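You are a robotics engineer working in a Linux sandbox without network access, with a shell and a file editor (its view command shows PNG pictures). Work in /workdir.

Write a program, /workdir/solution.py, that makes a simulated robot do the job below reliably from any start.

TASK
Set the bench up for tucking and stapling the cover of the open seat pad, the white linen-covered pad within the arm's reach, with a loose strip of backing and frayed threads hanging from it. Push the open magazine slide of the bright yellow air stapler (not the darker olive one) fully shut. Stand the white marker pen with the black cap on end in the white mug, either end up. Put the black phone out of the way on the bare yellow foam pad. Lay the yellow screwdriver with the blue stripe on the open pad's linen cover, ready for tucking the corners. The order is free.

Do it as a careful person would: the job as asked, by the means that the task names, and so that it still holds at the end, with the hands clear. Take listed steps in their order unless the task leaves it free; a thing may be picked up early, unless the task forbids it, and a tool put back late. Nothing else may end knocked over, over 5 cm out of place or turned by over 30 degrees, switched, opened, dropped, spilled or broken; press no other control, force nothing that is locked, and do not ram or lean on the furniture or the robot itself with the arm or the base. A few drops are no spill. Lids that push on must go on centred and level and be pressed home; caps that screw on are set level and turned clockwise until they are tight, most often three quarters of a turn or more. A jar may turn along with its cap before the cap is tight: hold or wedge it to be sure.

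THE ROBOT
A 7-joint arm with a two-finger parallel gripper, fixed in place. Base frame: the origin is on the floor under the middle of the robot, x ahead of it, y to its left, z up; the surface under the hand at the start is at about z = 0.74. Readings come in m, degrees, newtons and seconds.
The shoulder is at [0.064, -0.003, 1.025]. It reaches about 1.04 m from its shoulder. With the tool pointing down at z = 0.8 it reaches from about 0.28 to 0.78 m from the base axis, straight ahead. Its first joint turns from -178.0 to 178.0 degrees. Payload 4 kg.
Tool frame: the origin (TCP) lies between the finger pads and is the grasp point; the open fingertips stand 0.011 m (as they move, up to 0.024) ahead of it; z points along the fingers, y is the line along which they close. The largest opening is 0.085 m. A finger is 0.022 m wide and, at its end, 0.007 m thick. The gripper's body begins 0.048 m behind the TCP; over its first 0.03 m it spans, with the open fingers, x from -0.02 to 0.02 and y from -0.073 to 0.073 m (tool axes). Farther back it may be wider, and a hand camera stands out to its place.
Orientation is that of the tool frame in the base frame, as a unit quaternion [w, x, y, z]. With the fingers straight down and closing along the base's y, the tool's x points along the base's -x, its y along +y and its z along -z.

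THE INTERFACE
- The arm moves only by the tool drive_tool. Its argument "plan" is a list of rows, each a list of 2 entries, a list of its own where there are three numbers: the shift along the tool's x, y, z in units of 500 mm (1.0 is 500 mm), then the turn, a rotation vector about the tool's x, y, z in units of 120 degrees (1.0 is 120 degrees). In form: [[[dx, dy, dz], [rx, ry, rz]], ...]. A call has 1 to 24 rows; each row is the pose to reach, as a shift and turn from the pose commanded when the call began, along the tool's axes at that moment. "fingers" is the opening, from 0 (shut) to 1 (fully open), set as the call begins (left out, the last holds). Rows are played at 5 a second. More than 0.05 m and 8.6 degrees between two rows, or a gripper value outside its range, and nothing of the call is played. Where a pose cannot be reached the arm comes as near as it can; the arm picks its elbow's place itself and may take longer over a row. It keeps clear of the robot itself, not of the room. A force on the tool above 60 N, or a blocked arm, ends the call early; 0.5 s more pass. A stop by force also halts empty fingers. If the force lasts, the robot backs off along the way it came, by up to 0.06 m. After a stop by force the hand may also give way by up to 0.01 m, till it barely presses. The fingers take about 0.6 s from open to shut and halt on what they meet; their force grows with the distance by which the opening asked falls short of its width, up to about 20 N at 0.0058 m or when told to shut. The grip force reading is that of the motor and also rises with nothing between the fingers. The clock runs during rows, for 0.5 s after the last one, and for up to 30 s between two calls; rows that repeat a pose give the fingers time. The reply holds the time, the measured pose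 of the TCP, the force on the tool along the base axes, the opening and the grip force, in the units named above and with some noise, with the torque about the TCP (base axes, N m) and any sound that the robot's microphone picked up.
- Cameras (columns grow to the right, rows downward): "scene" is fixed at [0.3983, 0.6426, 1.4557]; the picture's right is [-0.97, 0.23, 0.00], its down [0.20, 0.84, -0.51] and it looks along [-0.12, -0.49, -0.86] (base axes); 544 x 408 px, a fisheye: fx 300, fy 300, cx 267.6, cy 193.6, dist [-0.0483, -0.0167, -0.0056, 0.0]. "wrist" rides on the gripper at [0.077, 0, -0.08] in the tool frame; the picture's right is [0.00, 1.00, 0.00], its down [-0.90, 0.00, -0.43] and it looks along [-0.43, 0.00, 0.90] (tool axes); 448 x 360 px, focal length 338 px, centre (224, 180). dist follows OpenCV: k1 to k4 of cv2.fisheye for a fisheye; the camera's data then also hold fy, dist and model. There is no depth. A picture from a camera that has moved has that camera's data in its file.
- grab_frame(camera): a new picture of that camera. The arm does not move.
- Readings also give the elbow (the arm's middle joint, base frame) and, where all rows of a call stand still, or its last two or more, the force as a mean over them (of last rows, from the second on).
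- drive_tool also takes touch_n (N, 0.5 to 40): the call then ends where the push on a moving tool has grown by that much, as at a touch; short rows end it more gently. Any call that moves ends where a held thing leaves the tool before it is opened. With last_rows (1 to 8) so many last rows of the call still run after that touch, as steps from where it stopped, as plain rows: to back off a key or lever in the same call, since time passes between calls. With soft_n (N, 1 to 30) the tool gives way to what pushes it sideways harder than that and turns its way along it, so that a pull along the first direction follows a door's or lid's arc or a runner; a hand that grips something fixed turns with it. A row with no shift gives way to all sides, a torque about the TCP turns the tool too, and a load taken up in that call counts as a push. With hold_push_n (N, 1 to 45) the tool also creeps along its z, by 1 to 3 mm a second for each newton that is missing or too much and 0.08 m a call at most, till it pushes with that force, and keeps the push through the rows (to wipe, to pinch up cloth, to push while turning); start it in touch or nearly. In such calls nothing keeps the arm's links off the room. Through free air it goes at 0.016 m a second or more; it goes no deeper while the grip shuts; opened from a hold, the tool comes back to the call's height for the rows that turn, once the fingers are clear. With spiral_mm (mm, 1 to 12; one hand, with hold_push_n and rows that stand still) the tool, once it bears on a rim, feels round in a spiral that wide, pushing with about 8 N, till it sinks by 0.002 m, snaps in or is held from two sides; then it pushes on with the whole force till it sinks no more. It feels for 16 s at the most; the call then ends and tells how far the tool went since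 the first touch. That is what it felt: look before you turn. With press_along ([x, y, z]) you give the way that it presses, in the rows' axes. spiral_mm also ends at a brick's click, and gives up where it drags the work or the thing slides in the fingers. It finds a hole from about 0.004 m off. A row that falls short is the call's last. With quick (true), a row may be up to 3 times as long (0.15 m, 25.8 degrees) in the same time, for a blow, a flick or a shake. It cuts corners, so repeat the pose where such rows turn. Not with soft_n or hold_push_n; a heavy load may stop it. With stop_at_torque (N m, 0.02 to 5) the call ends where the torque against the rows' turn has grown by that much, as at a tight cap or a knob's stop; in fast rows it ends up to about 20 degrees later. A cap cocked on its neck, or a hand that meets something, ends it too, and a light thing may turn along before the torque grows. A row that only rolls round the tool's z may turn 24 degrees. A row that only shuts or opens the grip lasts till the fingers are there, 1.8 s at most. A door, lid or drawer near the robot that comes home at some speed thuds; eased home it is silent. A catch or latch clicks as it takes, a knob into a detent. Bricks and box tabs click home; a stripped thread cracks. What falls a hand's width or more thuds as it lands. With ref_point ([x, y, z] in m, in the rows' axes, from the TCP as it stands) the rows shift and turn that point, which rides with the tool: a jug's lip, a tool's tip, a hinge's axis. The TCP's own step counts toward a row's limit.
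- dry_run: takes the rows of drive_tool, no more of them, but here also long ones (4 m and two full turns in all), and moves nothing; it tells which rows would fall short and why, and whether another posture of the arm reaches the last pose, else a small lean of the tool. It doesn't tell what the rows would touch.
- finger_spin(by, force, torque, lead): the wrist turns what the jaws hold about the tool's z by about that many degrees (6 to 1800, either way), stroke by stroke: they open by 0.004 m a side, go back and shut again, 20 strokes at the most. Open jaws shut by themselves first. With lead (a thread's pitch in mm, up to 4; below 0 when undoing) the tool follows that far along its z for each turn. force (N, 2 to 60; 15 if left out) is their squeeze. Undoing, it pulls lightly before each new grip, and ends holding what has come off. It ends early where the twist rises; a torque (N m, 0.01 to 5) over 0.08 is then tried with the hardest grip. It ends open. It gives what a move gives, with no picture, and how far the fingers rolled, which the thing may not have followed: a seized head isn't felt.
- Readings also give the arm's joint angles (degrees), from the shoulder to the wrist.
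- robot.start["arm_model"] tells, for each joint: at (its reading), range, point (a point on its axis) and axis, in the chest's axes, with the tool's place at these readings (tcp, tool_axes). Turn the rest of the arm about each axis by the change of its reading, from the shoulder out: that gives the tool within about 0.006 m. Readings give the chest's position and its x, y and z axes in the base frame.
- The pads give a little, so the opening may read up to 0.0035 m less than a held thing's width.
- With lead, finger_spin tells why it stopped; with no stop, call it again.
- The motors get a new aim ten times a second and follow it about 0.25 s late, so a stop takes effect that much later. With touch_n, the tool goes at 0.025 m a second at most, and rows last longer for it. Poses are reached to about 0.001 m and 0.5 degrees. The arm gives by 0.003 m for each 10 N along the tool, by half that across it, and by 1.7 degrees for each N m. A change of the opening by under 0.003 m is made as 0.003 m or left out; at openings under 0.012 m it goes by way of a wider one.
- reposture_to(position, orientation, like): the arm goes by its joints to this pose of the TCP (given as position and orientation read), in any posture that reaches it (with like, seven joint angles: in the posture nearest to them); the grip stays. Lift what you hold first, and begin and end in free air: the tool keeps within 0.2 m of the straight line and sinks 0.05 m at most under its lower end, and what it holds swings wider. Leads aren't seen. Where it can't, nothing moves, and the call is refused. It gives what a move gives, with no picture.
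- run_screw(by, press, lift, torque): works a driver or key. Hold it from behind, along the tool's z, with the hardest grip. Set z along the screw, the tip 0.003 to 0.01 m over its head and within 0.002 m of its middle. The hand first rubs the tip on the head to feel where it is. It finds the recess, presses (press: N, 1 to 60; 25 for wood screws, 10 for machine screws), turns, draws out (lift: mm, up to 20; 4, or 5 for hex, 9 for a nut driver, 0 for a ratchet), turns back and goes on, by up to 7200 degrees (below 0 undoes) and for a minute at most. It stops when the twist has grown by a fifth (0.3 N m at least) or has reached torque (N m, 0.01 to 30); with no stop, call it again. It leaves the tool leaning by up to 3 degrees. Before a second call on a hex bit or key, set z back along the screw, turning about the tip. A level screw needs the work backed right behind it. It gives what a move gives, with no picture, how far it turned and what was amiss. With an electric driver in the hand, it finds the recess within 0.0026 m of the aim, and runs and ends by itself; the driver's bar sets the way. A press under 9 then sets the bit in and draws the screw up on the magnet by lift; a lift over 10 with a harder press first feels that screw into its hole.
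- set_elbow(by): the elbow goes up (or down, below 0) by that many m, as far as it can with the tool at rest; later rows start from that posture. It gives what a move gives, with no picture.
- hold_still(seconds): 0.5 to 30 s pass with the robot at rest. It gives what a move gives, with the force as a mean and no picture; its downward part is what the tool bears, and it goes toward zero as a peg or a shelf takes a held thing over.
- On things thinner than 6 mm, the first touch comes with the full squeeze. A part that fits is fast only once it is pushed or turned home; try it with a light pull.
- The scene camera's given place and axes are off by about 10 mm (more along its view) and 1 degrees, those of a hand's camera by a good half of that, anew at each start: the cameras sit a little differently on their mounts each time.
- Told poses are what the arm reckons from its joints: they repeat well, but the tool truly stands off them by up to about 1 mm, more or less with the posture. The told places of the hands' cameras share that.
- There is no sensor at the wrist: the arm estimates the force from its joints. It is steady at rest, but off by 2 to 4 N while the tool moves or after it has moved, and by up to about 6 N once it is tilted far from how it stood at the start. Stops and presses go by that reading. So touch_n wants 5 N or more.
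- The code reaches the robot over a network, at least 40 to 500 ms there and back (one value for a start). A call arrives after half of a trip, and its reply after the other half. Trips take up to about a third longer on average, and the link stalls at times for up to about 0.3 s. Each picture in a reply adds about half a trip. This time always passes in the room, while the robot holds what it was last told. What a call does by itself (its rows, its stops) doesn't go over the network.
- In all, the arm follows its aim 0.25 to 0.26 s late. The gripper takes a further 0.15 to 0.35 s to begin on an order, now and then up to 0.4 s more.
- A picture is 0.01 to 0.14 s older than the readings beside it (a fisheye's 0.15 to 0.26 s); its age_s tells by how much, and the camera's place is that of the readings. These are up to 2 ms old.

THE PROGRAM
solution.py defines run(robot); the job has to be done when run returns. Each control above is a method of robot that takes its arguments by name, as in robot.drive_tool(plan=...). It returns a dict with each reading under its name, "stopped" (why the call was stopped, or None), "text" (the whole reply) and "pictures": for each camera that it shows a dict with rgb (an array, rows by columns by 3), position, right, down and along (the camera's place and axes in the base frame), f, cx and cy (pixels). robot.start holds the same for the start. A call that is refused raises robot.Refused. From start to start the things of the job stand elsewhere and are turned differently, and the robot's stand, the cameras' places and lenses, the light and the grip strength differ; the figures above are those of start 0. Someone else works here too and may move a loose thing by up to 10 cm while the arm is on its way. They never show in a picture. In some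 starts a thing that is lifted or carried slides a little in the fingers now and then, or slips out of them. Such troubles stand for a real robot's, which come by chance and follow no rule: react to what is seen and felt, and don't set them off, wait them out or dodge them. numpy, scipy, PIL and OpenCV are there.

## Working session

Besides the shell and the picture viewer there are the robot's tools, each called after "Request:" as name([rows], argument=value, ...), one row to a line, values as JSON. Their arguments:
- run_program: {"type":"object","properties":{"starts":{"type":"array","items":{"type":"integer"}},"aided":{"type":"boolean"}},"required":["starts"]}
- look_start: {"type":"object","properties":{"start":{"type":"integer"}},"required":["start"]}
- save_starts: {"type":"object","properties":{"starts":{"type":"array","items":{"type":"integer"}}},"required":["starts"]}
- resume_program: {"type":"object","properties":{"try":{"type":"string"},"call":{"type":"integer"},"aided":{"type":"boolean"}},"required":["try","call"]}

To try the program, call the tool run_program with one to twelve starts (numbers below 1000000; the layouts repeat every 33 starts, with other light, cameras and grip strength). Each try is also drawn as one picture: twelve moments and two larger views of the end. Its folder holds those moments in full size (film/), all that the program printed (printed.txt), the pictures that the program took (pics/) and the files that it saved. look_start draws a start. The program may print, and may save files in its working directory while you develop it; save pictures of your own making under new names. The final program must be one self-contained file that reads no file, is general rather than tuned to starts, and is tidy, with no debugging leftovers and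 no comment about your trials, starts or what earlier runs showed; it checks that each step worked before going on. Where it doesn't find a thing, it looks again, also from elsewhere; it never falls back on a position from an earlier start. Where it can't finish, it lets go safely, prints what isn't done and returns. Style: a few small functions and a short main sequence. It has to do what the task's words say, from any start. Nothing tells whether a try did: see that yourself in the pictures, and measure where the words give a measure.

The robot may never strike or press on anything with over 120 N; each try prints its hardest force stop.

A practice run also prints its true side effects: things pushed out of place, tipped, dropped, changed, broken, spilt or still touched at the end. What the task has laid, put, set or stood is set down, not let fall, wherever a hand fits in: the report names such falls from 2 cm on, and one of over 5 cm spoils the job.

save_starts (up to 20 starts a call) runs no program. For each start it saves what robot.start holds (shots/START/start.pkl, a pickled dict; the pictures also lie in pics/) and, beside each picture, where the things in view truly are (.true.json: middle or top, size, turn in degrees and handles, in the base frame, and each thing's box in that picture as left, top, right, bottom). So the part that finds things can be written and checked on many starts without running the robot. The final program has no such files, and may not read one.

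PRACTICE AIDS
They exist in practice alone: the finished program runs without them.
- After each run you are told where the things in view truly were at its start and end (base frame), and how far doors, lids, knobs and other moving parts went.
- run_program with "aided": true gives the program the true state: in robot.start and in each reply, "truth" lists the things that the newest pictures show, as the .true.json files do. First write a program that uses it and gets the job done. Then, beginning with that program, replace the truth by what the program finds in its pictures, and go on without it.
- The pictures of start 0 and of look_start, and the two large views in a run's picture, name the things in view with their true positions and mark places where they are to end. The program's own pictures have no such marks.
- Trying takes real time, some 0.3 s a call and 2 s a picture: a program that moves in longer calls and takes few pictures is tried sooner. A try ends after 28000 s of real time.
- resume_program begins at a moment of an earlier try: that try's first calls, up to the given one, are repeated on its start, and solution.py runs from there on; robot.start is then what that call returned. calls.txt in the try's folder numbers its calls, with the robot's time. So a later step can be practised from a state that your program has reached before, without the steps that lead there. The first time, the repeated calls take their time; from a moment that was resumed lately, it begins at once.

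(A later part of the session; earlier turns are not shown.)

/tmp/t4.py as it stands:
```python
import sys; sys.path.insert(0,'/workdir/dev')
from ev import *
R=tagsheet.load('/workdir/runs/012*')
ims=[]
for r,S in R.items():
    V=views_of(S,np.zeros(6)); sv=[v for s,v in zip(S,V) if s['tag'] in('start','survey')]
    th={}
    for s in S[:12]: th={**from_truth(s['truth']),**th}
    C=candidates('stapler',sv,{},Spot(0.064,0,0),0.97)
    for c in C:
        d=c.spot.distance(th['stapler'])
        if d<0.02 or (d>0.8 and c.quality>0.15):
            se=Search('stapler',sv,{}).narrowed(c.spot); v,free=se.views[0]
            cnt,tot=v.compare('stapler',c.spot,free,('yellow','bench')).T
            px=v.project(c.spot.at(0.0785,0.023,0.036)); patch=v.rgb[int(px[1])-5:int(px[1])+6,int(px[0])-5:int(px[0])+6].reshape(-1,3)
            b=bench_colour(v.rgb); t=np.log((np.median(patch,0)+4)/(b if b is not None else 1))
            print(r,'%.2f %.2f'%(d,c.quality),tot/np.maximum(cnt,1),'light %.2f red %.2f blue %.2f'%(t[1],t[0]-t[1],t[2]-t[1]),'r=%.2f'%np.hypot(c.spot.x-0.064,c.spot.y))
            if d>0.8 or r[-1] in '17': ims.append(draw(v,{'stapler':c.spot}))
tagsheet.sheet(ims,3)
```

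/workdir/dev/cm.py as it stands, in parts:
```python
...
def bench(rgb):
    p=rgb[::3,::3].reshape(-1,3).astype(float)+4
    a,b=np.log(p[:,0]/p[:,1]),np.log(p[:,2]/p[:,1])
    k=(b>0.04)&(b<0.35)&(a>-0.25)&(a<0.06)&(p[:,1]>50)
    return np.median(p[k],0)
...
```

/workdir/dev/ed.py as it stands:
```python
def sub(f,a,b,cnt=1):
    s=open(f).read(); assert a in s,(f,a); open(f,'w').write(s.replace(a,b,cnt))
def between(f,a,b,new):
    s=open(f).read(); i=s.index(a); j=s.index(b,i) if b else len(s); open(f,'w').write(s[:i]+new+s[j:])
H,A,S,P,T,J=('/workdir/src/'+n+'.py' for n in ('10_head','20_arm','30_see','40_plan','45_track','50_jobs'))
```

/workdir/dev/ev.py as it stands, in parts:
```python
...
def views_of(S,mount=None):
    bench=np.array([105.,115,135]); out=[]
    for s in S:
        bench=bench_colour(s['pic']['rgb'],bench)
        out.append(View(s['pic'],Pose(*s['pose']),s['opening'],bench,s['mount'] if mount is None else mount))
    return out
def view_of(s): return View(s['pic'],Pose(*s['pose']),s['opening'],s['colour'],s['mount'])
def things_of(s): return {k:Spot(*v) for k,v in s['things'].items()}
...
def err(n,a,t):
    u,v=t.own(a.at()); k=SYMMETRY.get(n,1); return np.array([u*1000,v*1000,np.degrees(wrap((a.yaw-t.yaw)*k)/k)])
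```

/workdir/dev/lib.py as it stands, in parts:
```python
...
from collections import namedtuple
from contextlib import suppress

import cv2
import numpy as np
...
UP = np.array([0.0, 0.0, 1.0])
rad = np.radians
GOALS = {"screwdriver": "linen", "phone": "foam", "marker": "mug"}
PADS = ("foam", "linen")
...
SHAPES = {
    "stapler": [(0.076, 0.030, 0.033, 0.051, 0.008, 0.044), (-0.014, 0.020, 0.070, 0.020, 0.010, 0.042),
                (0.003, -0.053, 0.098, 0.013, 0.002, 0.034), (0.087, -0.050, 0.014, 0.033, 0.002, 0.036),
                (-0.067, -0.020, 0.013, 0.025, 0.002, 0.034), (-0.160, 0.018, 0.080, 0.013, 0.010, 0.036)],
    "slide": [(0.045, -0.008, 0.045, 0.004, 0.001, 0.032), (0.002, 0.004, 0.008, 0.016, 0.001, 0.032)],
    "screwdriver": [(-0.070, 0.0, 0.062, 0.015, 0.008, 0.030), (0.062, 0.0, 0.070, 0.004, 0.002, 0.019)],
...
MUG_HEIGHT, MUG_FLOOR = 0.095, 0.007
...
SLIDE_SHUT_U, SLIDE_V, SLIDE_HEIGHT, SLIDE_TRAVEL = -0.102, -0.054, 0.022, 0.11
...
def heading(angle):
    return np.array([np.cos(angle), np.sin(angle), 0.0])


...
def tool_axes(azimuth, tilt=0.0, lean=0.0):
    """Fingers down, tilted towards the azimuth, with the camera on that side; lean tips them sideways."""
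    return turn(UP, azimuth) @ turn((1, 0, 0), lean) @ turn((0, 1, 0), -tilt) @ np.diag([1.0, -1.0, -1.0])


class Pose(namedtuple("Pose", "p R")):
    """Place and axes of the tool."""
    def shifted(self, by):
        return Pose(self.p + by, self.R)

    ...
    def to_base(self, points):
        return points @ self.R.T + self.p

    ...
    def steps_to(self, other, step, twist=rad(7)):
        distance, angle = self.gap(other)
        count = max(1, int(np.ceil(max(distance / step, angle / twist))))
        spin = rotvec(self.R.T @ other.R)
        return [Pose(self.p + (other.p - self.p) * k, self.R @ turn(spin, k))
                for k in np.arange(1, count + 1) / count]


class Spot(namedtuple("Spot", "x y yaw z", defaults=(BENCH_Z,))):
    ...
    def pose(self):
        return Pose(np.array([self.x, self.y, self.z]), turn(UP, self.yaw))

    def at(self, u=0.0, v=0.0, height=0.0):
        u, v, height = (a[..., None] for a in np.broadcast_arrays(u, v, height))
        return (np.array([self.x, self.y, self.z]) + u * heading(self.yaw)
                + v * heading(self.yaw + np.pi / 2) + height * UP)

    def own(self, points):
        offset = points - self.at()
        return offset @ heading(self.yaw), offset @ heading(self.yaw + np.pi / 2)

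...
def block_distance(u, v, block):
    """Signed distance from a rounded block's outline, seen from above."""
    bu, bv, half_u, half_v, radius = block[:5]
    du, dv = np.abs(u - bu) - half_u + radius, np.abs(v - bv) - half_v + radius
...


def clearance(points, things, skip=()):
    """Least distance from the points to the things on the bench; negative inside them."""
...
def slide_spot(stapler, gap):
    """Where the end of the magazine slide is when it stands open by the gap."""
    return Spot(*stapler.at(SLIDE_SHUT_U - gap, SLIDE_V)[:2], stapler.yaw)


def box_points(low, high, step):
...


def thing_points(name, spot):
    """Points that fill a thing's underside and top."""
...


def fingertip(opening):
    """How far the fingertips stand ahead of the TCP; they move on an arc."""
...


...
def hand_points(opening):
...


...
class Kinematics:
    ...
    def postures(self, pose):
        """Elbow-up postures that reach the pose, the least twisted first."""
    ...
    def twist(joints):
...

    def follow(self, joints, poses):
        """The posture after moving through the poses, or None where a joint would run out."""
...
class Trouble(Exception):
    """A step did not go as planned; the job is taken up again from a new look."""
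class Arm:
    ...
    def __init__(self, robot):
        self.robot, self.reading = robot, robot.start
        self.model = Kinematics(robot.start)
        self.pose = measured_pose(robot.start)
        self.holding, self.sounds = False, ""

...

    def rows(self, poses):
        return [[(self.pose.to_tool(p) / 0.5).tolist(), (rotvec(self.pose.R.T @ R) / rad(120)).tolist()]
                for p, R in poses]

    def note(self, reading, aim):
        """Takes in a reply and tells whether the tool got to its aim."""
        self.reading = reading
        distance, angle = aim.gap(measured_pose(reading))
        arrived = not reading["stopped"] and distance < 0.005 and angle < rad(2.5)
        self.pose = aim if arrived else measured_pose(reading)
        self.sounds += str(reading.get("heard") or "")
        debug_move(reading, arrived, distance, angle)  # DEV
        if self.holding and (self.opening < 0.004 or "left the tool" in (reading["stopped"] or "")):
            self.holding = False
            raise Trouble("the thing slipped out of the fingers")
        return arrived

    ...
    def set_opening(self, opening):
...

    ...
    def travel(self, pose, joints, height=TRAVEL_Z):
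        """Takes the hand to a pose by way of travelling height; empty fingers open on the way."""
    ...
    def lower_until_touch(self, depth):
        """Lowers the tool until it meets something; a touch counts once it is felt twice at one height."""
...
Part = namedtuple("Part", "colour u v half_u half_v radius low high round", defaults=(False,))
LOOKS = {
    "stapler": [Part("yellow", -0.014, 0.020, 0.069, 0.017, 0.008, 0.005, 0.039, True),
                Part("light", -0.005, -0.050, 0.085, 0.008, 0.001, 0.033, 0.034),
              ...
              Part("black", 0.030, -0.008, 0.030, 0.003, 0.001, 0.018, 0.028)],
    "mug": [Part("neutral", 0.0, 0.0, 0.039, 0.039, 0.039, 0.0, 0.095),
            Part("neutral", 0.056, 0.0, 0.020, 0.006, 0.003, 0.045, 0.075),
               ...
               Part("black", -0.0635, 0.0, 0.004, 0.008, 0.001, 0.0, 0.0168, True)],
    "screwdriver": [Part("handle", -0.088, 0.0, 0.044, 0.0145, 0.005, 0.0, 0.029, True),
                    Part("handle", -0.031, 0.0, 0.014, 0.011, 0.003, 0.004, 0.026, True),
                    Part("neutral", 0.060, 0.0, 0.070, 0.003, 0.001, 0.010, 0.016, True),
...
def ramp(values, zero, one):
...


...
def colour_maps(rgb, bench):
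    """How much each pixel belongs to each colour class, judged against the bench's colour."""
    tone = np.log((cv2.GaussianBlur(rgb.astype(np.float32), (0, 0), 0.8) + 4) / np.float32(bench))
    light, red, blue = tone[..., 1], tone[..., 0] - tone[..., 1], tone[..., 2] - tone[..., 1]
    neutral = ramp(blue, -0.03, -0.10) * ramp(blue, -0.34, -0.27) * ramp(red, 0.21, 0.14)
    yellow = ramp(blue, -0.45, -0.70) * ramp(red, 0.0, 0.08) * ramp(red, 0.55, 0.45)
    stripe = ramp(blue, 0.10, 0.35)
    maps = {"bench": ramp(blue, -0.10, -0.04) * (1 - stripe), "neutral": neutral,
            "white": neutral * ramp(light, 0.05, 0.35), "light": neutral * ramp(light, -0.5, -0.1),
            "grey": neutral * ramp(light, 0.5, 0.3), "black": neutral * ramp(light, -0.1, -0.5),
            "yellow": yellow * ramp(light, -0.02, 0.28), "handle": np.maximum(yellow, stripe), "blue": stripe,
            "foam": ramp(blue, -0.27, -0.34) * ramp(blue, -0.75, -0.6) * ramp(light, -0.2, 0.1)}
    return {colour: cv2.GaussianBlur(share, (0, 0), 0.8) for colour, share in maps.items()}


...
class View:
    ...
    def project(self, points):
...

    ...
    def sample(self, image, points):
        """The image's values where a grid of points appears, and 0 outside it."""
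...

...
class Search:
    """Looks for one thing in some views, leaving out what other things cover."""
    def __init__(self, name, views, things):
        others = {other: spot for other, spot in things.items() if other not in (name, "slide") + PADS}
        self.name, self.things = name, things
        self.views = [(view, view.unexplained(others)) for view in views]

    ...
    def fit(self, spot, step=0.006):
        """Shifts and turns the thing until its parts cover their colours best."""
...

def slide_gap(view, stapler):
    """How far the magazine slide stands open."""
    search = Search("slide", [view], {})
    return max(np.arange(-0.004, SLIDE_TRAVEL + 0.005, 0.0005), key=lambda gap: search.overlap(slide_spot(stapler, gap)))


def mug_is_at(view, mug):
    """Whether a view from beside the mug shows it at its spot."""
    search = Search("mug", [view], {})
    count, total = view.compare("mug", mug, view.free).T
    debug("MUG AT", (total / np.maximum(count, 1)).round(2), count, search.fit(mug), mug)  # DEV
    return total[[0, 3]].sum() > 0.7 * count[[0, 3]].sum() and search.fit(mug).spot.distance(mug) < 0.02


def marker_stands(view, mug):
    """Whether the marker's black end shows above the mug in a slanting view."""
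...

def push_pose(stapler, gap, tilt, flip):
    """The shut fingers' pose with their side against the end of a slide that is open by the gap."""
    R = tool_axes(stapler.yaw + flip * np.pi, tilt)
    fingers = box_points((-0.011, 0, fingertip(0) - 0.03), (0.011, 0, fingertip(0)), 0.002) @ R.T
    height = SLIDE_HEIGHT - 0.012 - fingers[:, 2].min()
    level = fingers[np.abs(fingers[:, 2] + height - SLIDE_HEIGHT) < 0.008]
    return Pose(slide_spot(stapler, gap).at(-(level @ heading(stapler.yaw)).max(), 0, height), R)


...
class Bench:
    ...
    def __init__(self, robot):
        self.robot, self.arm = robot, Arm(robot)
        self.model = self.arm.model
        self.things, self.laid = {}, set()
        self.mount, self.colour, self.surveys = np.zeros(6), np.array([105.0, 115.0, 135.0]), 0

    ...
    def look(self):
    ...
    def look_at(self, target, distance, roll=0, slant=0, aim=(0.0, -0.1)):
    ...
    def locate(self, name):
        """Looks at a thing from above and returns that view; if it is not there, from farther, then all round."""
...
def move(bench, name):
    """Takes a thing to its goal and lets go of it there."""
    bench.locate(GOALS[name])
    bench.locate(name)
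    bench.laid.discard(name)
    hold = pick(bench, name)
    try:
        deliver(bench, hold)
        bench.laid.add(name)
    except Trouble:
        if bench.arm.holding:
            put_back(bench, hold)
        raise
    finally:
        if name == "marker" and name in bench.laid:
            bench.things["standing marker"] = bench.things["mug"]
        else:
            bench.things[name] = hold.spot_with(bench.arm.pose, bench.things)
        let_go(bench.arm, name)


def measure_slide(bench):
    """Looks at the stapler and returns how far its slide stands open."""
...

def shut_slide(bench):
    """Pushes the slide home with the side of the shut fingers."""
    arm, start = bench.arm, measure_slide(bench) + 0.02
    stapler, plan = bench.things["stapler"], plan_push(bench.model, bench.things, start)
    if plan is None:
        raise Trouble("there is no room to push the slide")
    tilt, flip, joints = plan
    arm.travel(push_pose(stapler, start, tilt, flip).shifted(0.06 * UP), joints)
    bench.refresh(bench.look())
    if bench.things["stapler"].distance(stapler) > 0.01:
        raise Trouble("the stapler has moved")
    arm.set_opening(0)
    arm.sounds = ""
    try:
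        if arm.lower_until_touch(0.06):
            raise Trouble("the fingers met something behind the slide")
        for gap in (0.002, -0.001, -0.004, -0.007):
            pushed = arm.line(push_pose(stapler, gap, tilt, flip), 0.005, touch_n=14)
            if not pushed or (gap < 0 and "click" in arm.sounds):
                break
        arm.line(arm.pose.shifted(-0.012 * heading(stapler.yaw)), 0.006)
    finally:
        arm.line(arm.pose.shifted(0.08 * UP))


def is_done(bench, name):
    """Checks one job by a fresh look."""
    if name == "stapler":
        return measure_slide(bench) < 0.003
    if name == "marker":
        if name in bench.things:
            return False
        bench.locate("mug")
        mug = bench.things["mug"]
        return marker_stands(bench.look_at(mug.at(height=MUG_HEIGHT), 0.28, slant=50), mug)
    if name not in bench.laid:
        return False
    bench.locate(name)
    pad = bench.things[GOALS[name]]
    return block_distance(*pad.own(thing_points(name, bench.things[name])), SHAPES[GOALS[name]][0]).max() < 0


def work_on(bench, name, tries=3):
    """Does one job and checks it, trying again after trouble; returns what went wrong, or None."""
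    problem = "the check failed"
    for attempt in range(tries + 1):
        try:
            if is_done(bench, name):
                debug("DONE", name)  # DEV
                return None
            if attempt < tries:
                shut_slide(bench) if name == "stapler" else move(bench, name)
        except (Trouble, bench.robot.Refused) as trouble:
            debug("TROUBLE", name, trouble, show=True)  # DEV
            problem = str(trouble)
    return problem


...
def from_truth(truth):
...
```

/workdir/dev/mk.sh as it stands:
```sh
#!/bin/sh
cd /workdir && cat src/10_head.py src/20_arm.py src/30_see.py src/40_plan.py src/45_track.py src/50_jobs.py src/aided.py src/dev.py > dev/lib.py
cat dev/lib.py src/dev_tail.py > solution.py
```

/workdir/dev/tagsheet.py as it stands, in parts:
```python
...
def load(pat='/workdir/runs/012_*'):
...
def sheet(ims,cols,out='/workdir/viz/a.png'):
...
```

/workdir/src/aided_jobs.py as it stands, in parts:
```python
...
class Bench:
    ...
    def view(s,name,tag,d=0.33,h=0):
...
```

View /workdir/viz/a.png

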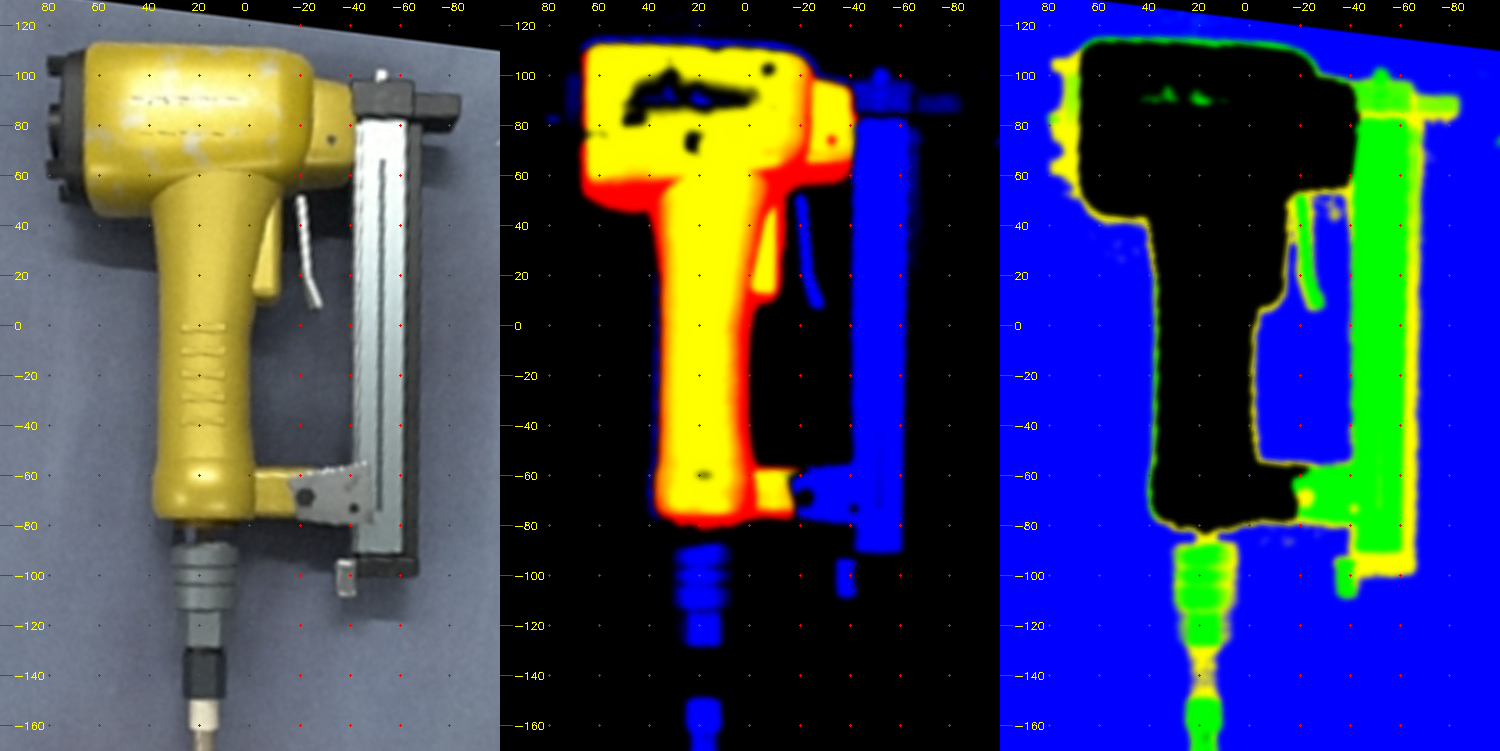

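```bash
cd /workdir && python3 - <<'EOF'
import sys; sys.path.insert(0,'dev')
from ed import *
between(S,'    "stapler": [Part(','    "mug": [Part(','''    "stapler": [Part("yellow", -0.0115, 0.0175, 0.0665, 0.0185, 0.008, 0.005, 0.039, True),
                Part("neutral", -0.118, 0.017, 0.031, 0.009, 0.002, 0.013, 0.031, True),
                Part("neutral", 0.090, -0.061, 0.008, 0.020, 0.001, 0.018, 0.030),
                Part("neutral", -0.0675, -0.031, 0.010, 0.012, 0.001, 0.022, 0.030),
                Part("light", -0.004, -0.0505, 0.086, 0.008, 0.001, 0.033, 0.034),
                Part("yellow", 0.080, 0.022, 0.030, 0.043, 0.008, 0.014, 0.030),
                Part("bright", 0.0, 0.019, 0.070, 0.008, 0.004, 0.037, 0.038),
                Part("bright", 0.083, 0.022, 0.014, 0.036, 0.004, 0.040, 0.041)],
''')
sub(S,'Part("handle", -0.088','Part("yellow", -0.088'); sub(S,'Part("handle", -0.031','Part("yellow", -0.031')
sub(S,'''"yellow": yellow * ramp(light, -0.02, 0.28), "handle": np.maximum(yellow, stripe), "blue": stripe,''','''"bright": yellow * ramp(light, 0.05, 0.3), "yellow": np.maximum(yellow, stripe), "blue": stripe,''')
sub(S,'if other not in (name, "slide") + PADS}','if other not in (name,) + PADS}')
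between(S,'def slide_gap','def mug_is_at','''def slide_gap(view, stapler):
    """How far the magazine slide stands open: where the bench first shows in the line of its bar."""
    gaps = np.arange(-0.008, SLIDE_TRAVEL, 0.0005)
    line = stapler.at(SLIDE_SHUT_U - gaps[:, None], SLIDE_V + np.linspace(-0.013, -0.004, 7), 0.028)
    clear = view.sample(view.maps["bench"], line).min(axis=1) > 0.5
    return gaps[clear.argmax()] if clear.any() else SLIDE_TRAVEL


''')
between(J,'def shut_slide','def is_done','''def push_home(arm, stroke):
    """Pushes along the stroke's last millimetres, to one step past the latch's click; tells if it clicked."""
    arm.sounds = ""
    for gap in np.arange(0.008, -0.011, -0.003):
        clicked = "click" in arm.sounds
        if not arm.line(stroke(gap), 0.005, touch_n=14) or clicked:
            break
    return "click" in arm.sounds


def shut_slide(bench):
    """Pushes the slide home with the side of the shut fingers."""
    arm, gap, start = bench.arm, measure_slide(bench), SLIDE_TRAVEL + 0.015
    stapler, plan = bench.things["stapler"], plan_push(bench.model, bench.things, start)
    if plan is None:
        raise Trouble("there is no room to push the slide")
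    stroke, joints = plan
    arm.travel(stroke(start).shifted(0.06 * UP), joints)
    arm.set_opening(0)
    try:
        if arm.lower_until_touch(0.06) or not arm.line(stroke(0.06), 0.005, touch_n=8):
            raise Trouble("the fingers met something behind the slide")
        if slide_gap(bench.look(), stapler) < min(gap, 0.05) - 0.02:
            raise Trouble("the stapler has moved")
        if push_home(arm, stroke):
            bench.finished.add("stapler")
    finally:
        arm.line(arm.pose.shifted(-0.012 * heading(stapler.yaw)), 0.006)
        arm.line(arm.pose.shifted(0.08 * UP))


''')
sub(J,'return measure_slide(bench) < 0.003','return measure_slide(bench) < (0.01 if name in bench.finished else 0.001)')
sub(J,'bench.laid','bench.finished',99); sub(T,'self.laid','self.finished')
sub(J,'''    bench.locate(GOALS[name])
''','''    bench.locate(GOALS[name])
    if name == "marker": marker_stands(bench.look_at(bench.things["mug"].at(height=MUG_HEIGHT), 0.28, slant=50), bench.things["mug"])  # DEV
''')
between(P,'def push_pose',None,'''def push_pose(stapler, tilt, flip, gap):
    """The shut fingers' pose with their side against the end of a slide that is open by the gap."""
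    R = tool_axes(stapler.yaw + flip * np.pi, tilt)
    fingers = box_points((-0.011, 0, fingertip(0) - 0.03), (0.011, 0, fingertip(0)), 0.002) @ R.T
    height = SLIDE_HEIGHT - 0.012 - fingers[:, 2].min()
    level = fingers[np.abs(fingers[:, 2] + height - SLIDE_HEIGHT) < 0.008]
    return Pose(slide_spot(stapler, gap).at(-(level @ heading(stapler.yaw)).max(), 0, height), R)


def plan_push(model, things, gap):
    """The stroke (a pose for each gap) and the posture for pushing the slide home from the gap, or None."""
    options = []
    for flip, tilt in itertools.product((0, 1), rad([0, 8, -8, 16, -16, 24])):
        stroke = partial(push_pose, things["stapler"], tilt, flip)
        ready = stroke(gap).shifted(0.06 * UP)
        way = ready.steps_to(stroke(gap), 0.03) + stroke(gap).steps_to(stroke(-0.01), 0.03)
        room = clearance(np.vstack([step.to_base(hand_points(0)) for step in way]), things, ("stapler", "slide"))
        strain = max(model.strain(*step) for step in [ready] + way)
        for joints in model.postures(ready):
            if room > 0.002 and model.follow(joints, way) is not None:
                options.append((abs(tilt - rad(4)) * 4 + strain ** 2 + flip + model.twist(joints), stroke, joints))
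    return min(options, key=lambda option: option[0])[1:] if options else None
''')
sub(H,'from contextlib import suppress\n','from contextlib import suppress\nfrom functools import partial\n')
EOF
dev/mk.sh; python3 /tmp/t4.py | cut -c1-80; cat > /tmp/t6.py <<'EOF'
import sys; sys.path.insert(0,'/workdir/dev')
from ev import *
S=pickle.load(open('/workdir/runs/015_start4/shots.pkl','rb'))
for i in (13,14,16,17,19,22,24,40):
    s=S[i]; v=view_of(s); th=from_truth(s['truth']); T=things_of(s)
    m=Search('stapler',[v],T).fit(T['stapler']); print(i,'%.2f %.2f'%m[:2],err('stapler',m.spot,th['stapler']),'gap %.4f'%slide_gap(v,m.spot))
for r,S in tagsheet.load('/workdir/runs/012*').items():
    V=views_of(S,np.zeros(6))
    for s,v in zip(S,V):
        if s['tag'].startswith('view stapler'):
            th=from_truth(s['truth']); th.pop('slide'); m=Search('stapler',[v],th).fit(th['stapler']); print(r,s['tag'],'%.2f %.2f'%m[:2],err('stapler',m.spot,th['stapler']),'gap %.4f'%slide_gap(v,m.spot))
EOF
python3 /tmp/t6.py
```

```text
13 0.59 0.99 [-1.78  1.12 -0.11] gap 0.1100
14 0.59 0.99 [-0.96  0.97  0.01] gap 0.1100
16 0.55 0.95 [-1.88 -0.2  -0.41] gap -0.0040
17 0.55 0.96 [-1.97  0.07 -0.4 ] gap -0.0035
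19 0.56 0.84 [-1.69  0.71 -0.4 ] gap -0.0030
22 0.56 0.83 [ 0.12  0.03 -0.62] gap -0.0020
24 0.49 0.84 [-4.55  0.25 -0.52] gap 0.1100
40 0.57 1.00 [-0.83 -0.02 -0.57] gap -0.0025
012_start10 view stapler 0.63 1.00 [-2.51  8.77  0.38] gap 0.0065
012_start10 view stapler shut 0.59 1.00 [-1.96  8.49  0.54] gap -0.0040
012_start11 view stapler 0.62 0.99 [-0.7  -1.68  0.33] gap 0.1100
012_start11 view stapler shut 0.58 0.99 [-0.1  -1.04  0.35] gap -0.0030
012_start12 view stapler 0.64 1.00 [ 0.12  1.89 -0.09] gap 0.1100
012_start12 view stapler shut 0.62 1.00 [0.29 1.69 0.26] gap -0.0060
012_start13 view stapler 0.63 1.00 [-0.42 -1.03  0.44] gap 0.1100
012_start13 view stapler shut 0.61 1.00 [-0.53 -1.13  0.44] gap -0.0080
012_start14 view stapler 0.61 1.00 [-1.97  2.33 -0.43] gap 0.1100
012_start14 view stapler shut 0.57 1.00 [-2.08  2.61 -0.38] gap -0.0040
012_start3 view stapler 0.59 1.00 [-3.44 -3.24  0.34] gap 0.1100
012_start3 view stapler shut 0.55 1.00 [-3.75 -2.42  0.16] gap -0.0010
012_start4 view stapler 0.61 1.00 [-8.79  0.89 -0.15] gap 0.1100
012_start4 view stapler shut 0.59 1.00 [-9.16  1.22 -0.23] gap -0.0060
012_start6 view stapler 0.64 1.00 [-6.35 -3.21  0.36] gap 0.1100
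012_start6 view stapler shut 0.61 1.00 [-6.28 -3.21  0.3 ] gap -0.0055
012_start7 view stapler 0.62 1.00 [-2.69  4.16  0.04] gap 0.1100
012_start7 view stapler shut 0.59 1.00 [-3.11  3.89 -0.  ] gap -0.0030
012_start8 view stapler 0.62 1.00 [-4.96 -1.88 -0.44] gap 0.1100
012_start8 view stapler shut 0.59 1.00 [-5.73 -2.06 -0.34] gap -0.0040Traceback (most recent call last):
  File "/tmp/t4.py", line 16, in <module>
    b=bench_colour(v.rgb); t=np.log((np.median(patch,0)+4)/(b if b is not None else 1))
TypeError: bench_colour() missing 1 required positional argument: 'otherwise'
```

```bash
cd /workdir && cat > /tmp/t7.py <<'EOF'
import sys; sys.path.insert(0,'/workdir/dev')
from ev import *
ims=[]
for r,S in tagsheet.load('/workdir/runs/012*').items():
    V=views_of(S,np.zeros(6))
    for s,v in zip(S,V):
        if s['tag']=='view stapler':
            th=from_truth(s['truth']); th.pop('slide'); sp=Search('stapler',[v],th).fit(th['stapler']).spot
            Vv,U=np.meshgrid(np.arange(-0.03,-0.09,-0.0004),np.arange(-0.07,-0.21,-0.0004)); pts=sp.at(U,Vv,0.028)
            im=cv2.remap(v.rgb[:,:,::-1].copy(),v.project(pts).astype(np.float32),None,cv2.INTER_CUBIC)
            b=np.uint8(255*np.dstack([v.sample(v.maps[c],pts) for c in ('bench','neutral','black')]))
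            for x in (-0.067,-0.058): cv2.line(b,(int((-0.03-x)/0.0004),0),(int((-0.03-x)/0.0004),400),(255,255,255),1)
            ims.append(np.vstack([im,b]))
tagsheet.sheet(ims,10)
EOF
python3 /tmp/t7.py
```

```text
(no output)
```

View /workdir/viz/a.png

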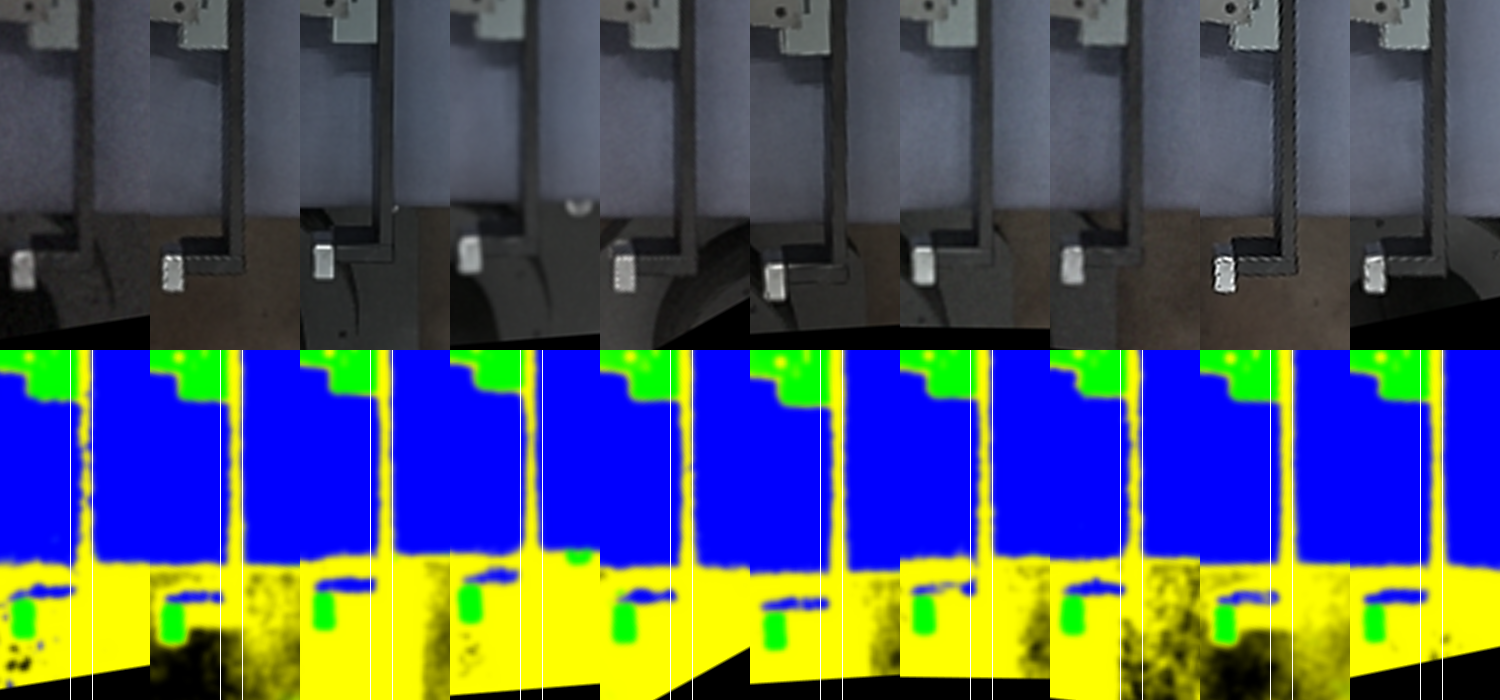

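```bash
cd /workdir && python3 - <<'EOF'
import sys; sys.path.insert(0,'dev')
from ed import *
sub(S,'''np.linspace(-0.013, -0.004, 7), 0.028)
    clear = view.sample(view.maps["bench"], line).min(axis=1) > 0.5
''','''np.linspace(-0.016, -0.004, 9), 0.028)
    bench = view.sample(view.maps["bench"], line).min(axis=1)
    clear = np.lib.stride_tricks.sliding_window_view(bench, 24).min(axis=1) > 0.6
''')
between(J,'def push_home','def shut_slide','''def push_home(arm, stroke):
    """Pushes along the stroke's last millimetres, to one step past the latch's click."""
    for gap in np.arange(0.008, -0.011, -0.003):
        clicked = arm.clicked
        if not arm.line(stroke(gap), 0.005, touch_n=14) or clicked:
            break


''')
sub(J,'''        if push_home(arm, stroke):
            bench.finished.add("stapler")
''','''        arm.clicked = False
        push_home(arm, stroke)
        bench.finished["stapler"] = arm.clicked
''') if 0 else None
between(J,'def push_home','def shut_slide','''def push_home(arm, stroke):
    """Pushes along the stroke's last millimetres, to one step past the latch's click; tells if it clicked."""
    clicked = False
    for gap in np.arange(0.008, -0.011, -0.003):
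        if not arm.line(stroke(gap), 0.005, touch_n=14) or clicked:
            break
        clicked = arm.heard_click()
    return clicked or arm.heard_click()


''')
sub(J,'''        if push_home(arm, stroke):
            bench.finished.add("stapler")
''','''        bench.latched |= push_home(arm, stroke)
        bench.finished.add("stapler")
''')
between(J,'def is_done','def work_on','''def is_done(bench, name):
    """Checks one job by a fresh look."""
    if name == "marker" and name not in bench.things:
        bench.locate("mug")
        mug = bench.things["mug"]
        return marker_stands(bench.look_at(mug.at(height=MUG_HEIGHT), 0.28, slant=50), mug)
    if name not in bench.finished:
        return False
    if name == "stapler":
        return measure_slide(bench) < (0.01 if bench.latched else 0.0)
    bench.locate(name)
    pad = bench.things[GOALS[name]]
    return block_distance(*pad.own(thing_points(name, bench.things[name])), SHAPES[GOALS[name]][0]).max() < 0


''')
sub(T,'self.things, self.finished = {}, set()','self.things, self.finished, self.latched = {}, set(), False')
sub(A,'self.holding, self.sounds = False, ""','self.holding = False')
sub(A,'''        self.sounds += str(reading.get("heard") or "")
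''','')
sub(A,'''    def rows(self''','''    def heard_click(self):
        return "click" in str(self.reading.get("heard"))

    def rows(self''')
EOF
dev/mk.sh; python3 /tmp/t6.py | awk '{printf "%s ", $NF}'; cat > dev/sum.py <<'EOF'
import sys,glob,re
pat=sys.argv[1]; keys=sys.argv[2:] or ['TROUBLE','REFUSED','VISIT','CARRY','REJ','mount','GAP','STANDS','TOUCH','GRIP','MUG AT']
for r in sorted(glob.glob('/workdir/runs/'+pat)):
    try: L=open(r+'/log.txt').read().replace('np.float64','').replace('np.float32','').split('\n')
    except: print(r,'no log'); continue
    print('==',r.split('/')[-1]); shot=''
    for l in L:
        if l.startswith('  shot'): shot=l.split()[1]
        if any(k in l for k in keys): print('  [%s]'%shot,l.strip()[:int(150)])
EOF
```

```text
0.1100 0.1100 -0.0040 -0.0035 -0.0030 -0.0015 0.1100 -0.0025 0.1100 -0.0040 0.1100 -0.0025 0.1100 -0.0060 0.1100 -0.0080 0.1100 -0.0035 0.1100 -0.0005 0.1100 -0.0060 0.1100 -0.0055 0.1100 -0.0030 0.1100 -0.0040 
```

Request:
run_program(starts=[3,8,10,13,12,16], aided=true)

```text
start 3: the program ran to its end; ended at 429 s after 199 calls; force stops 0; side effects: none; picture: runs/016_start3/film.png
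truly, at the start (base frame, m): yellow air stapler magazine slide middle [0.393, 0.297, 0.762], slid to 0.08 (shut 0.0, open 0.11); mobile phone middle [0.518, 0.19, 0.745], turned -23.0 degrees; foam of the bare seat pad top [0.834, 0.623, 0.796], turned -49.0 degrees; marker pen middle [0.617, 0.076, 0.749], turned -23.0 degrees; mug middle [0.754, 0.201, 0.787], turned 30.0 degrees; blue-striped screwdriver middle [0.491, 0.528, 0.755], turned -45.0 degrees; linen cover middle [0.048, 0.754, 0.778], its own corners [[-0.265, 0.604, 0.743], [0.145, 0.461, 0.751], [0.34, 0.859, 0.742], [-0.037, 1.051, 0.742]], 83% lying open; yellow air stapler hose coupler middle [0.325, 0.339, 0.762], turned -45.0 degrees
truly, at the end (base frame, m): yellow air stapler magazine slide middle [0.449, 0.353, 0.762], slid to 0.0001 (shut 0.0, open 0.11); mobile phone middle [0.758, 0.582, 0.801], turned -53.0 degrees; foam of the bare seat pad top [0.834, 0.623, 0.796], turned -49.0 degrees; marker pen middle [0.734, 0.191, 0.814], turned 42.0 degrees; mug middle [0.754, 0.201, 0.787], turned 30.0 degrees; blue-striped screwdriver middle [0.148, 0.718, 0.811], turned 65.0 degrees; linen cover middle [0.048, 0.754, 0.778], its own corners [[-0.267, 0.603, 0.747], [0.145, 0.461, 0.751], [0.34, 0.859, 0.742], [-0.037, 1.051, 0.742]], 83% lying open; yellow air stapler middle [0.426, 0.415, 0.762], turned -45.0 degrees; yellow air stapler hose coupler middle [0.325, 0.339, 0.762], turned -45.0 degrees
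truly, parts that move: yellow air stapler magazine slide slides from 0 (shut) to 110 (open) mm: 80 at the start, 0.1 to 80 on the way, 0.1 at the end; yellow air stapler trigger turns from 0 (shut) to 14 (open) degrees: -0 at the start, -0 to -0 on the way, -0 at the end
Done: shut the stapler's magazine.
Done: lay the screwdriver on the linen pad.
Done: put the phone on the foam pad.
Done: stand the marker in the mug.

start 8: the program ran to its end; ended at 448 s after 196 calls; force stops 0; side effects: none; picture: runs/016_start8/film.png
truly, at the start (base frame, m): yellow air stapler magazine slide middle [0.367, -0.251, 0.762], slid to 0.08 (shut 0.0, open 0.11); mobile phone middle [0.344, -0.43, 0.745], turned -158.0 degrees; foam of the bare seat pad top [0.693, -0.693, 0.796], turned -139.0 degrees; marker pen middle [0.281, -0.595, 0.749], turned 26.0 degrees; mug middle [0.119, -0.551, 0.787], turned -36.0 degrees; blue-striped screwdriver middle [0.559, -0.146, 0.755], turned 143.0 degrees; linen cover middle [0.824, 0.093, 0.778], its own corners [[0.675, 0.406, 0.743], [0.531, -0.003, 0.751], [0.93, -0.198, 0.742], [1.122, 0.179, 0.742]], 83% lying open; yellow air stapler hose coupler middle [0.41, -0.183, 0.762], turned -135.0 degrees
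truly, at the end (base frame, m): yellow air stapler magazine slide middle [0.424, -0.308, 0.762], slid to -0.0 (shut 0.0, open 0.11); mobile phone middle [0.639, -0.645, 0.801], turned -138.0 degrees; foam of the bare seat pad top [0.693, -0.693, 0.796], turned -139.0 degrees; marker pen middle [0.106, -0.54, 0.814], turned 179.0 degrees; mug middle [0.119, -0.551, 0.787], turned -36.0 degrees; blue-striped screwdriver middle [0.723, 0.146, 0.811], turned 73.0 degrees; linen cover middle [0.824, 0.093, 0.778], its own corners [[0.674, 0.408, 0.747], [0.531, -0.003, 0.751], [0.93, -0.198, 0.742], [1.122, 0.179, 0.742]], 83% lying open; yellow air stapler trigger middle [0.49, -0.32, 0.762], turned to -0.0 degrees (shut 0.0, open 14.0); yellow air stapler hose coupler middle [0.41, -0.183, 0.762], turned -135.0 degrees; yellow air stapler middle [0.485, -0.285, 0.762], turned -135.0 degrees
truly, parts that move: yellow air stapler magazine slide slides from 0 (shut) to 110 (open) mm: 80 at the start, -0 to 80 on the way, -0 at the end; yellow air stapler trigger turns from 0 (shut) to 14 (open) degrees: -0 at the start, -0 to -0 on the way, -0 at the end; olive air stapler magazine slide slides from 0 (shut) to 110 (open) mm: 0 at the start, 0 to 0 on the way, 0 at the end
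Done: shut the stapler's magazine.
Done: lay the screwdriver on the linen pad.
Done: put the phone on the foam pad.
Done: stand the marker in the mug.

start 10: the program ran to its end; ended at 575 s after 232 calls; force stops 0; side effects: none; picture: runs/016_start10/film.png
truly, at the start (base frame, m): yellow air stapler magazine slide middle [0.322, 0.297, 0.762], slid to 0.08 (shut 0.0, open 0.11); mobile phone middle [0.431, 0.191, 0.745], turned 145.0 degrees; foam of the bare seat pad top [0.763, 0.623, 0.796], turned -49.0 degrees; marker pen middle [0.602, 0.258, 0.749], turned -130.0 degrees; mug middle [0.64, 0.105, 0.787], turned 51.0 degrees; blue-striped screwdriver middle [0.222, 0.516, 0.755], turned -133.0 degrees; linen cover middle [-0.023, 0.754, 0.778], its own corners [[-0.336, 0.604, 0.743], [0.074, 0.461, 0.751], [0.269, 0.859, 0.742], [-0.108, 1.051, 0.742]], 83% lying open; yellow air stapler hose coupler middle [0.254, 0.339, 0.762], turned -45.0 degrees; yellow air stapler middle [0.356, 0.415, 0.762], turned -45.0 degrees; yellow air stapler trigger middle [0.39, 0.42, 0.762], turned to -0.0 degrees (shut 0.0, open 14.0); loose thread middle [0.525, 0.418, 0.741]
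truly, at the end (base frame, m): yellow air stapler magazine slide middle [0.379, 0.353, 0.762], slid to 0.0001 (shut 0.0, open 0.11); mobile phone middle [0.731, 0.564, 0.802], turned -56.0 degrees; foam of the bare seat pad top [0.763, 0.623, 0.796], turned -49.0 degrees; marker pen middle [0.627, 0.091, 0.814], turned -36.0 degrees; mug middle [0.64, 0.105, 0.787], turned 51.0 degrees; blue-striped screwdriver middle [-0.069, 0.664, 0.812], turned 167.0 degrees; linen cover middle [-0.023, 0.754, 0.778], its own corners [[-0.337, 0.603, 0.747], [0.074, 0.461, 0.751], [0.269, 0.859, 0.742], [-0.108, 1.051, 0.742]], 83% lying open; yellow air stapler middle [0.356, 0.415, 0.762], turned -45.0 degrees; yellow air stapler hose coupler middle [0.254, 0.339, 0.762], turned -45.0 degrees
truly, parts that move: yellow air stapler magazine slide slides from 0 (shut) to 110 (open) mm: 80 at the start, 0.1 to 80 on the way, 0.1 at the end; yellow air stapler trigger turns from 0 (shut) to 14 (open) degrees: -0 at the start, -0 to -0 on the way, -0 at the end; olive air stapler magazine slide slides from 0 (shut) to 110 (open) mm: 0 at the start, 0 to 0 on the way, 0 at the end
Done: shut the stapler's magazine.
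Done: lay the screwdriver on the linen pad.
Done: put the phone on the foam pad.
Done: stand the marker in the mug.

start 13: the program ran to its end; ended at 456 s after 215 calls; force stops 0; side effects: none; picture: runs/016_start13/film.png
truly, at the start (base frame, m): yellow air stapler magazine slide middle [0.438, -0.018, 0.762], slid to 0.08 (shut 0.0, open 0.11); mobile phone middle [0.482, -0.15, 0.745], turned 80.0 degrees; foam of the bare seat pad top [0.98, -0.1, 0.796], turned -94.0 degrees; marker pen middle [0.478, -0.37, 0.749], turned -25.0 degrees; mug middle [0.589, -0.255, 0.787], turned 180.0 degrees; blue-striped screwdriver middle [0.48, 0.185, 0.755], turned 165.0 degrees; linen cover middle [0.517, 0.549, 0.778], its own corners [[0.19, 0.664, 0.743], [0.378, 0.273, 0.751], [0.798, 0.417, 0.742], [0.667, 0.819, 0.742]], 83% lying open
truly, at the end (base frame, m): yellow air stapler magazine slide middle [0.518, -0.018, 0.762], slid to -0.0 (shut 0.0, open 0.11); mobile phone middle [0.909, -0.075, 0.801], turned 82.0 degrees; foam of the bare seat pad top [0.98, -0.1, 0.796], turned -94.0 degrees; marker pen middle [0.608, -0.253, 0.814], turned -83.0 degrees; mug middle [0.589, -0.258, 0.787], turned -176.0 degrees; blue-striped screwdriver middle [0.404, 0.508, 0.811], turned -76.0 degrees; linen cover middle [0.517, 0.549, 0.778], its own corners [[0.188, 0.665, 0.748], [0.378, 0.273, 0.75], [0.798, 0.417, 0.742], [0.667, 0.819, 0.742]], 83% lying open; yellow air stapler middle [0.545, 0.041, 0.762], turned -90.0 degrees; yellow air stapler hose coupler middle [0.419, 0.06, 0.762], turned -90.0 degrees
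truly, parts that move: yellow air stapler magazine slide slides from 0 (shut) to 110 (open) mm: 80 at the start, -0 to 80 on the way, -0 at the end; yellow air stapler trigger turns from 0 (shut) to 14 (open) degrees: -0 at the start, -0 to -0 on the way, -0 at the end; olive air stapler magazine slide slides from 0 (shut) to 110 (open) mm: 0 at the start, 0 to 0 on the way, 0 at the end
TROUBLE phone the phone has moved
Done: shut the stapler's magazine.
Done: lay the screwdriver on the linen pad.
Done: put the phone on the foam pad.
Done: stand the marker in the mug.

start 12: the program ran to its end; ended at 965 s after 354 calls; force stops 0; side effects: none; picture: runs/016_start12/film.png
truly, at the start (base frame, m): yellow air stapler magazine slide middle [0.438, -0.068, 0.762], slid to 0.08 (shut 0.0, open 0.11); mobile phone middle [0.45, -0.212, 0.745], turned 81.0 degrees; foam of the bare seat pad top [0.98, -0.15, 0.796], turned -94.0 degrees; marker pen middle [0.48, -0.45, 0.749], turned -88.0 degrees; mug middle [0.619, -0.329, 0.787], turned 2.0 degrees; blue-striped screwdriver middle [0.788, 0.154, 0.755], turned -16.0 degrees; linen cover middle [0.517, 0.499, 0.778], its own corners [[0.19, 0.614, 0.743], [0.378, 0.223, 0.751], [0.798, 0.367, 0.742], [0.667, 0.769, 0.742]], 83% lying open; backing strip middle [0.288, 0.424, 0.718], its own corners [[0.207, 0.59, 0.681], [0.32, 0.242, 0.681], [0.368, 0.258, 0.753], [0.255, 0.606, 0.753]], 60% lying open; yellow air stapler hose coupler middle [0.419, 0.01, 0.762], turned -90.0 degrees
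truly, at the end (base frame, m): yellow air stapler magazine slide middle [0.518, -0.068, 0.762], slid to -0.0 (shut 0.0, open 0.11); mobile phone middle [0.45, -0.212, 0.745], turned 81.0 degrees; foam of the bare seat pad top [0.98, -0.15, 0.796], turned -94.0 degrees; marker pen middle [0.601, -0.327, 0.814], turned -82.0 degrees; mug middle [0.619, -0.329, 0.787], turned 2.0 degrees; blue-striped screwdriver middle [0.496, 0.58, 0.813], turned 24.0 degrees; linen cover middle [0.517, 0.499, 0.778], its own corners [[0.188, 0.615, 0.747], [0.378, 0.223, 0.751], [0.798, 0.367, 0.742], [0.667, 0.769, 0.742]], 83% lying open; yellow air stapler middle [0.545, -0.009, 0.762], turned -90.0 degrees; yellow air stapler hose coupler middle [0.419, 0.01, 0.762], turned -90.0 degrees
truly, parts that move: yellow air stapler magazine slide slides from 0 (shut) to 110 (open) mm: 80 at the start, 0 to 80 on the way, -0 at the end; yellow air stapler trigger turns from 0 (shut) to 14 (open) degrees: -0 at the start, -0 to -0 on the way, -0 at the end; olive air stapler magazine slide slides from 0 (shut) to 110 (open) mm: 0 at the start, 0 to 0 on the way, 0 at the end
TROUBLE phone the phone has moved
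TROUBLE phone the phone has moved
TROUBLE phone the phone has moved
TROUBLE phone the phone has moved
TROUBLE phone the phone has moved
TROUBLE phone the phone has moved
TROUBLE phone the phone has moved
TROUBLE phone the phone has moved
TROUBLE phone the phone has moved
Done: shut the stapler's magazine.
Done: lay the screwdriver on the linen pad.
Not done: put the phone on the foam pad (the phone has moved).
Done: stand the marker in the mug.

start 16: the program ran to its end; ended at 432 s after 200 calls; force stops 0; side effects: none; picture: runs/016_start16/film.png
truly, at the start (base frame, m): yellow air stapler magazine slide middle [0.393, 0.297, 0.762], slid to 0.08 (shut 0.0, open 0.11); mobile phone middle [0.53, 0.249, 0.745], turned 148.0 degrees; foam of the bare seat pad top [0.834, 0.623, 0.796], turned -49.0 degrees; marker pen middle [0.628, 0.024, 0.749], turned 156.0 degrees; mug middle [0.658, 0.184, 0.787], turned -47.0 degrees; blue-striped screwdriver middle [0.478, 0.676, 0.755], turned 47.0 degrees; linen cover middle [0.048, 0.754, 0.778], its own corners [[-0.265, 0.604, 0.743], [0.145, 0.461, 0.751], [0.34, 0.859, 0.742], [-0.037, 1.051, 0.742]], 83% lying open
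truly, at the end (base frame, m): yellow air stapler magazine slide middle [0.449, 0.353, 0.762], slid to 0.0001 (shut 0.0, open 0.11); mobile phone middle [0.759, 0.589, 0.801], turned 128.0 degrees; foam of the bare seat pad top [0.834, 0.623, 0.796], turned -49.0 degrees; marker pen middle [0.651, 0.194, 0.814], turned 71.0 degrees; mug middle [0.658, 0.184, 0.787], turned -47.0 degrees; blue-striped screwdriver middle [-0.012, 0.781, 0.814], turned 87.0 degrees; linen cover middle [0.048, 0.754, 0.778], its own corners [[-0.266, 0.603, 0.747], [0.145, 0.461, 0.75], [0.34, 0.859, 0.742], [-0.037, 1.051, 0.742]], 83% lying open; yellow air stapler hose coupler middle [0.325, 0.339, 0.762], turned -45.0 degrees; yellow air stapler middle [0.426, 0.415, 0.762], turned -45.0 degrees
truly, parts that move: yellow air stapler magazine slide slides from 0 (shut) to 110 (open) mm: 80 at the start, 0.1 to 80 on the way, 0.1 at the end; yellow air stapler trigger turns from 0 (shut) to 14 (open) degrees: -0 at the start, -0 to -0 on the way, -0 at the end; olive air stapler magazine slide slides from 0 (shut) to 110 (open) mm: 0 at the start, 0 to 0 on the way, 0 at the end
Done: shut the stapler's magazine.
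Done: lay the screwdriver on the linen pad.
Done: put the phone on the foam pad.
Done: stand the marker in the mug.
```

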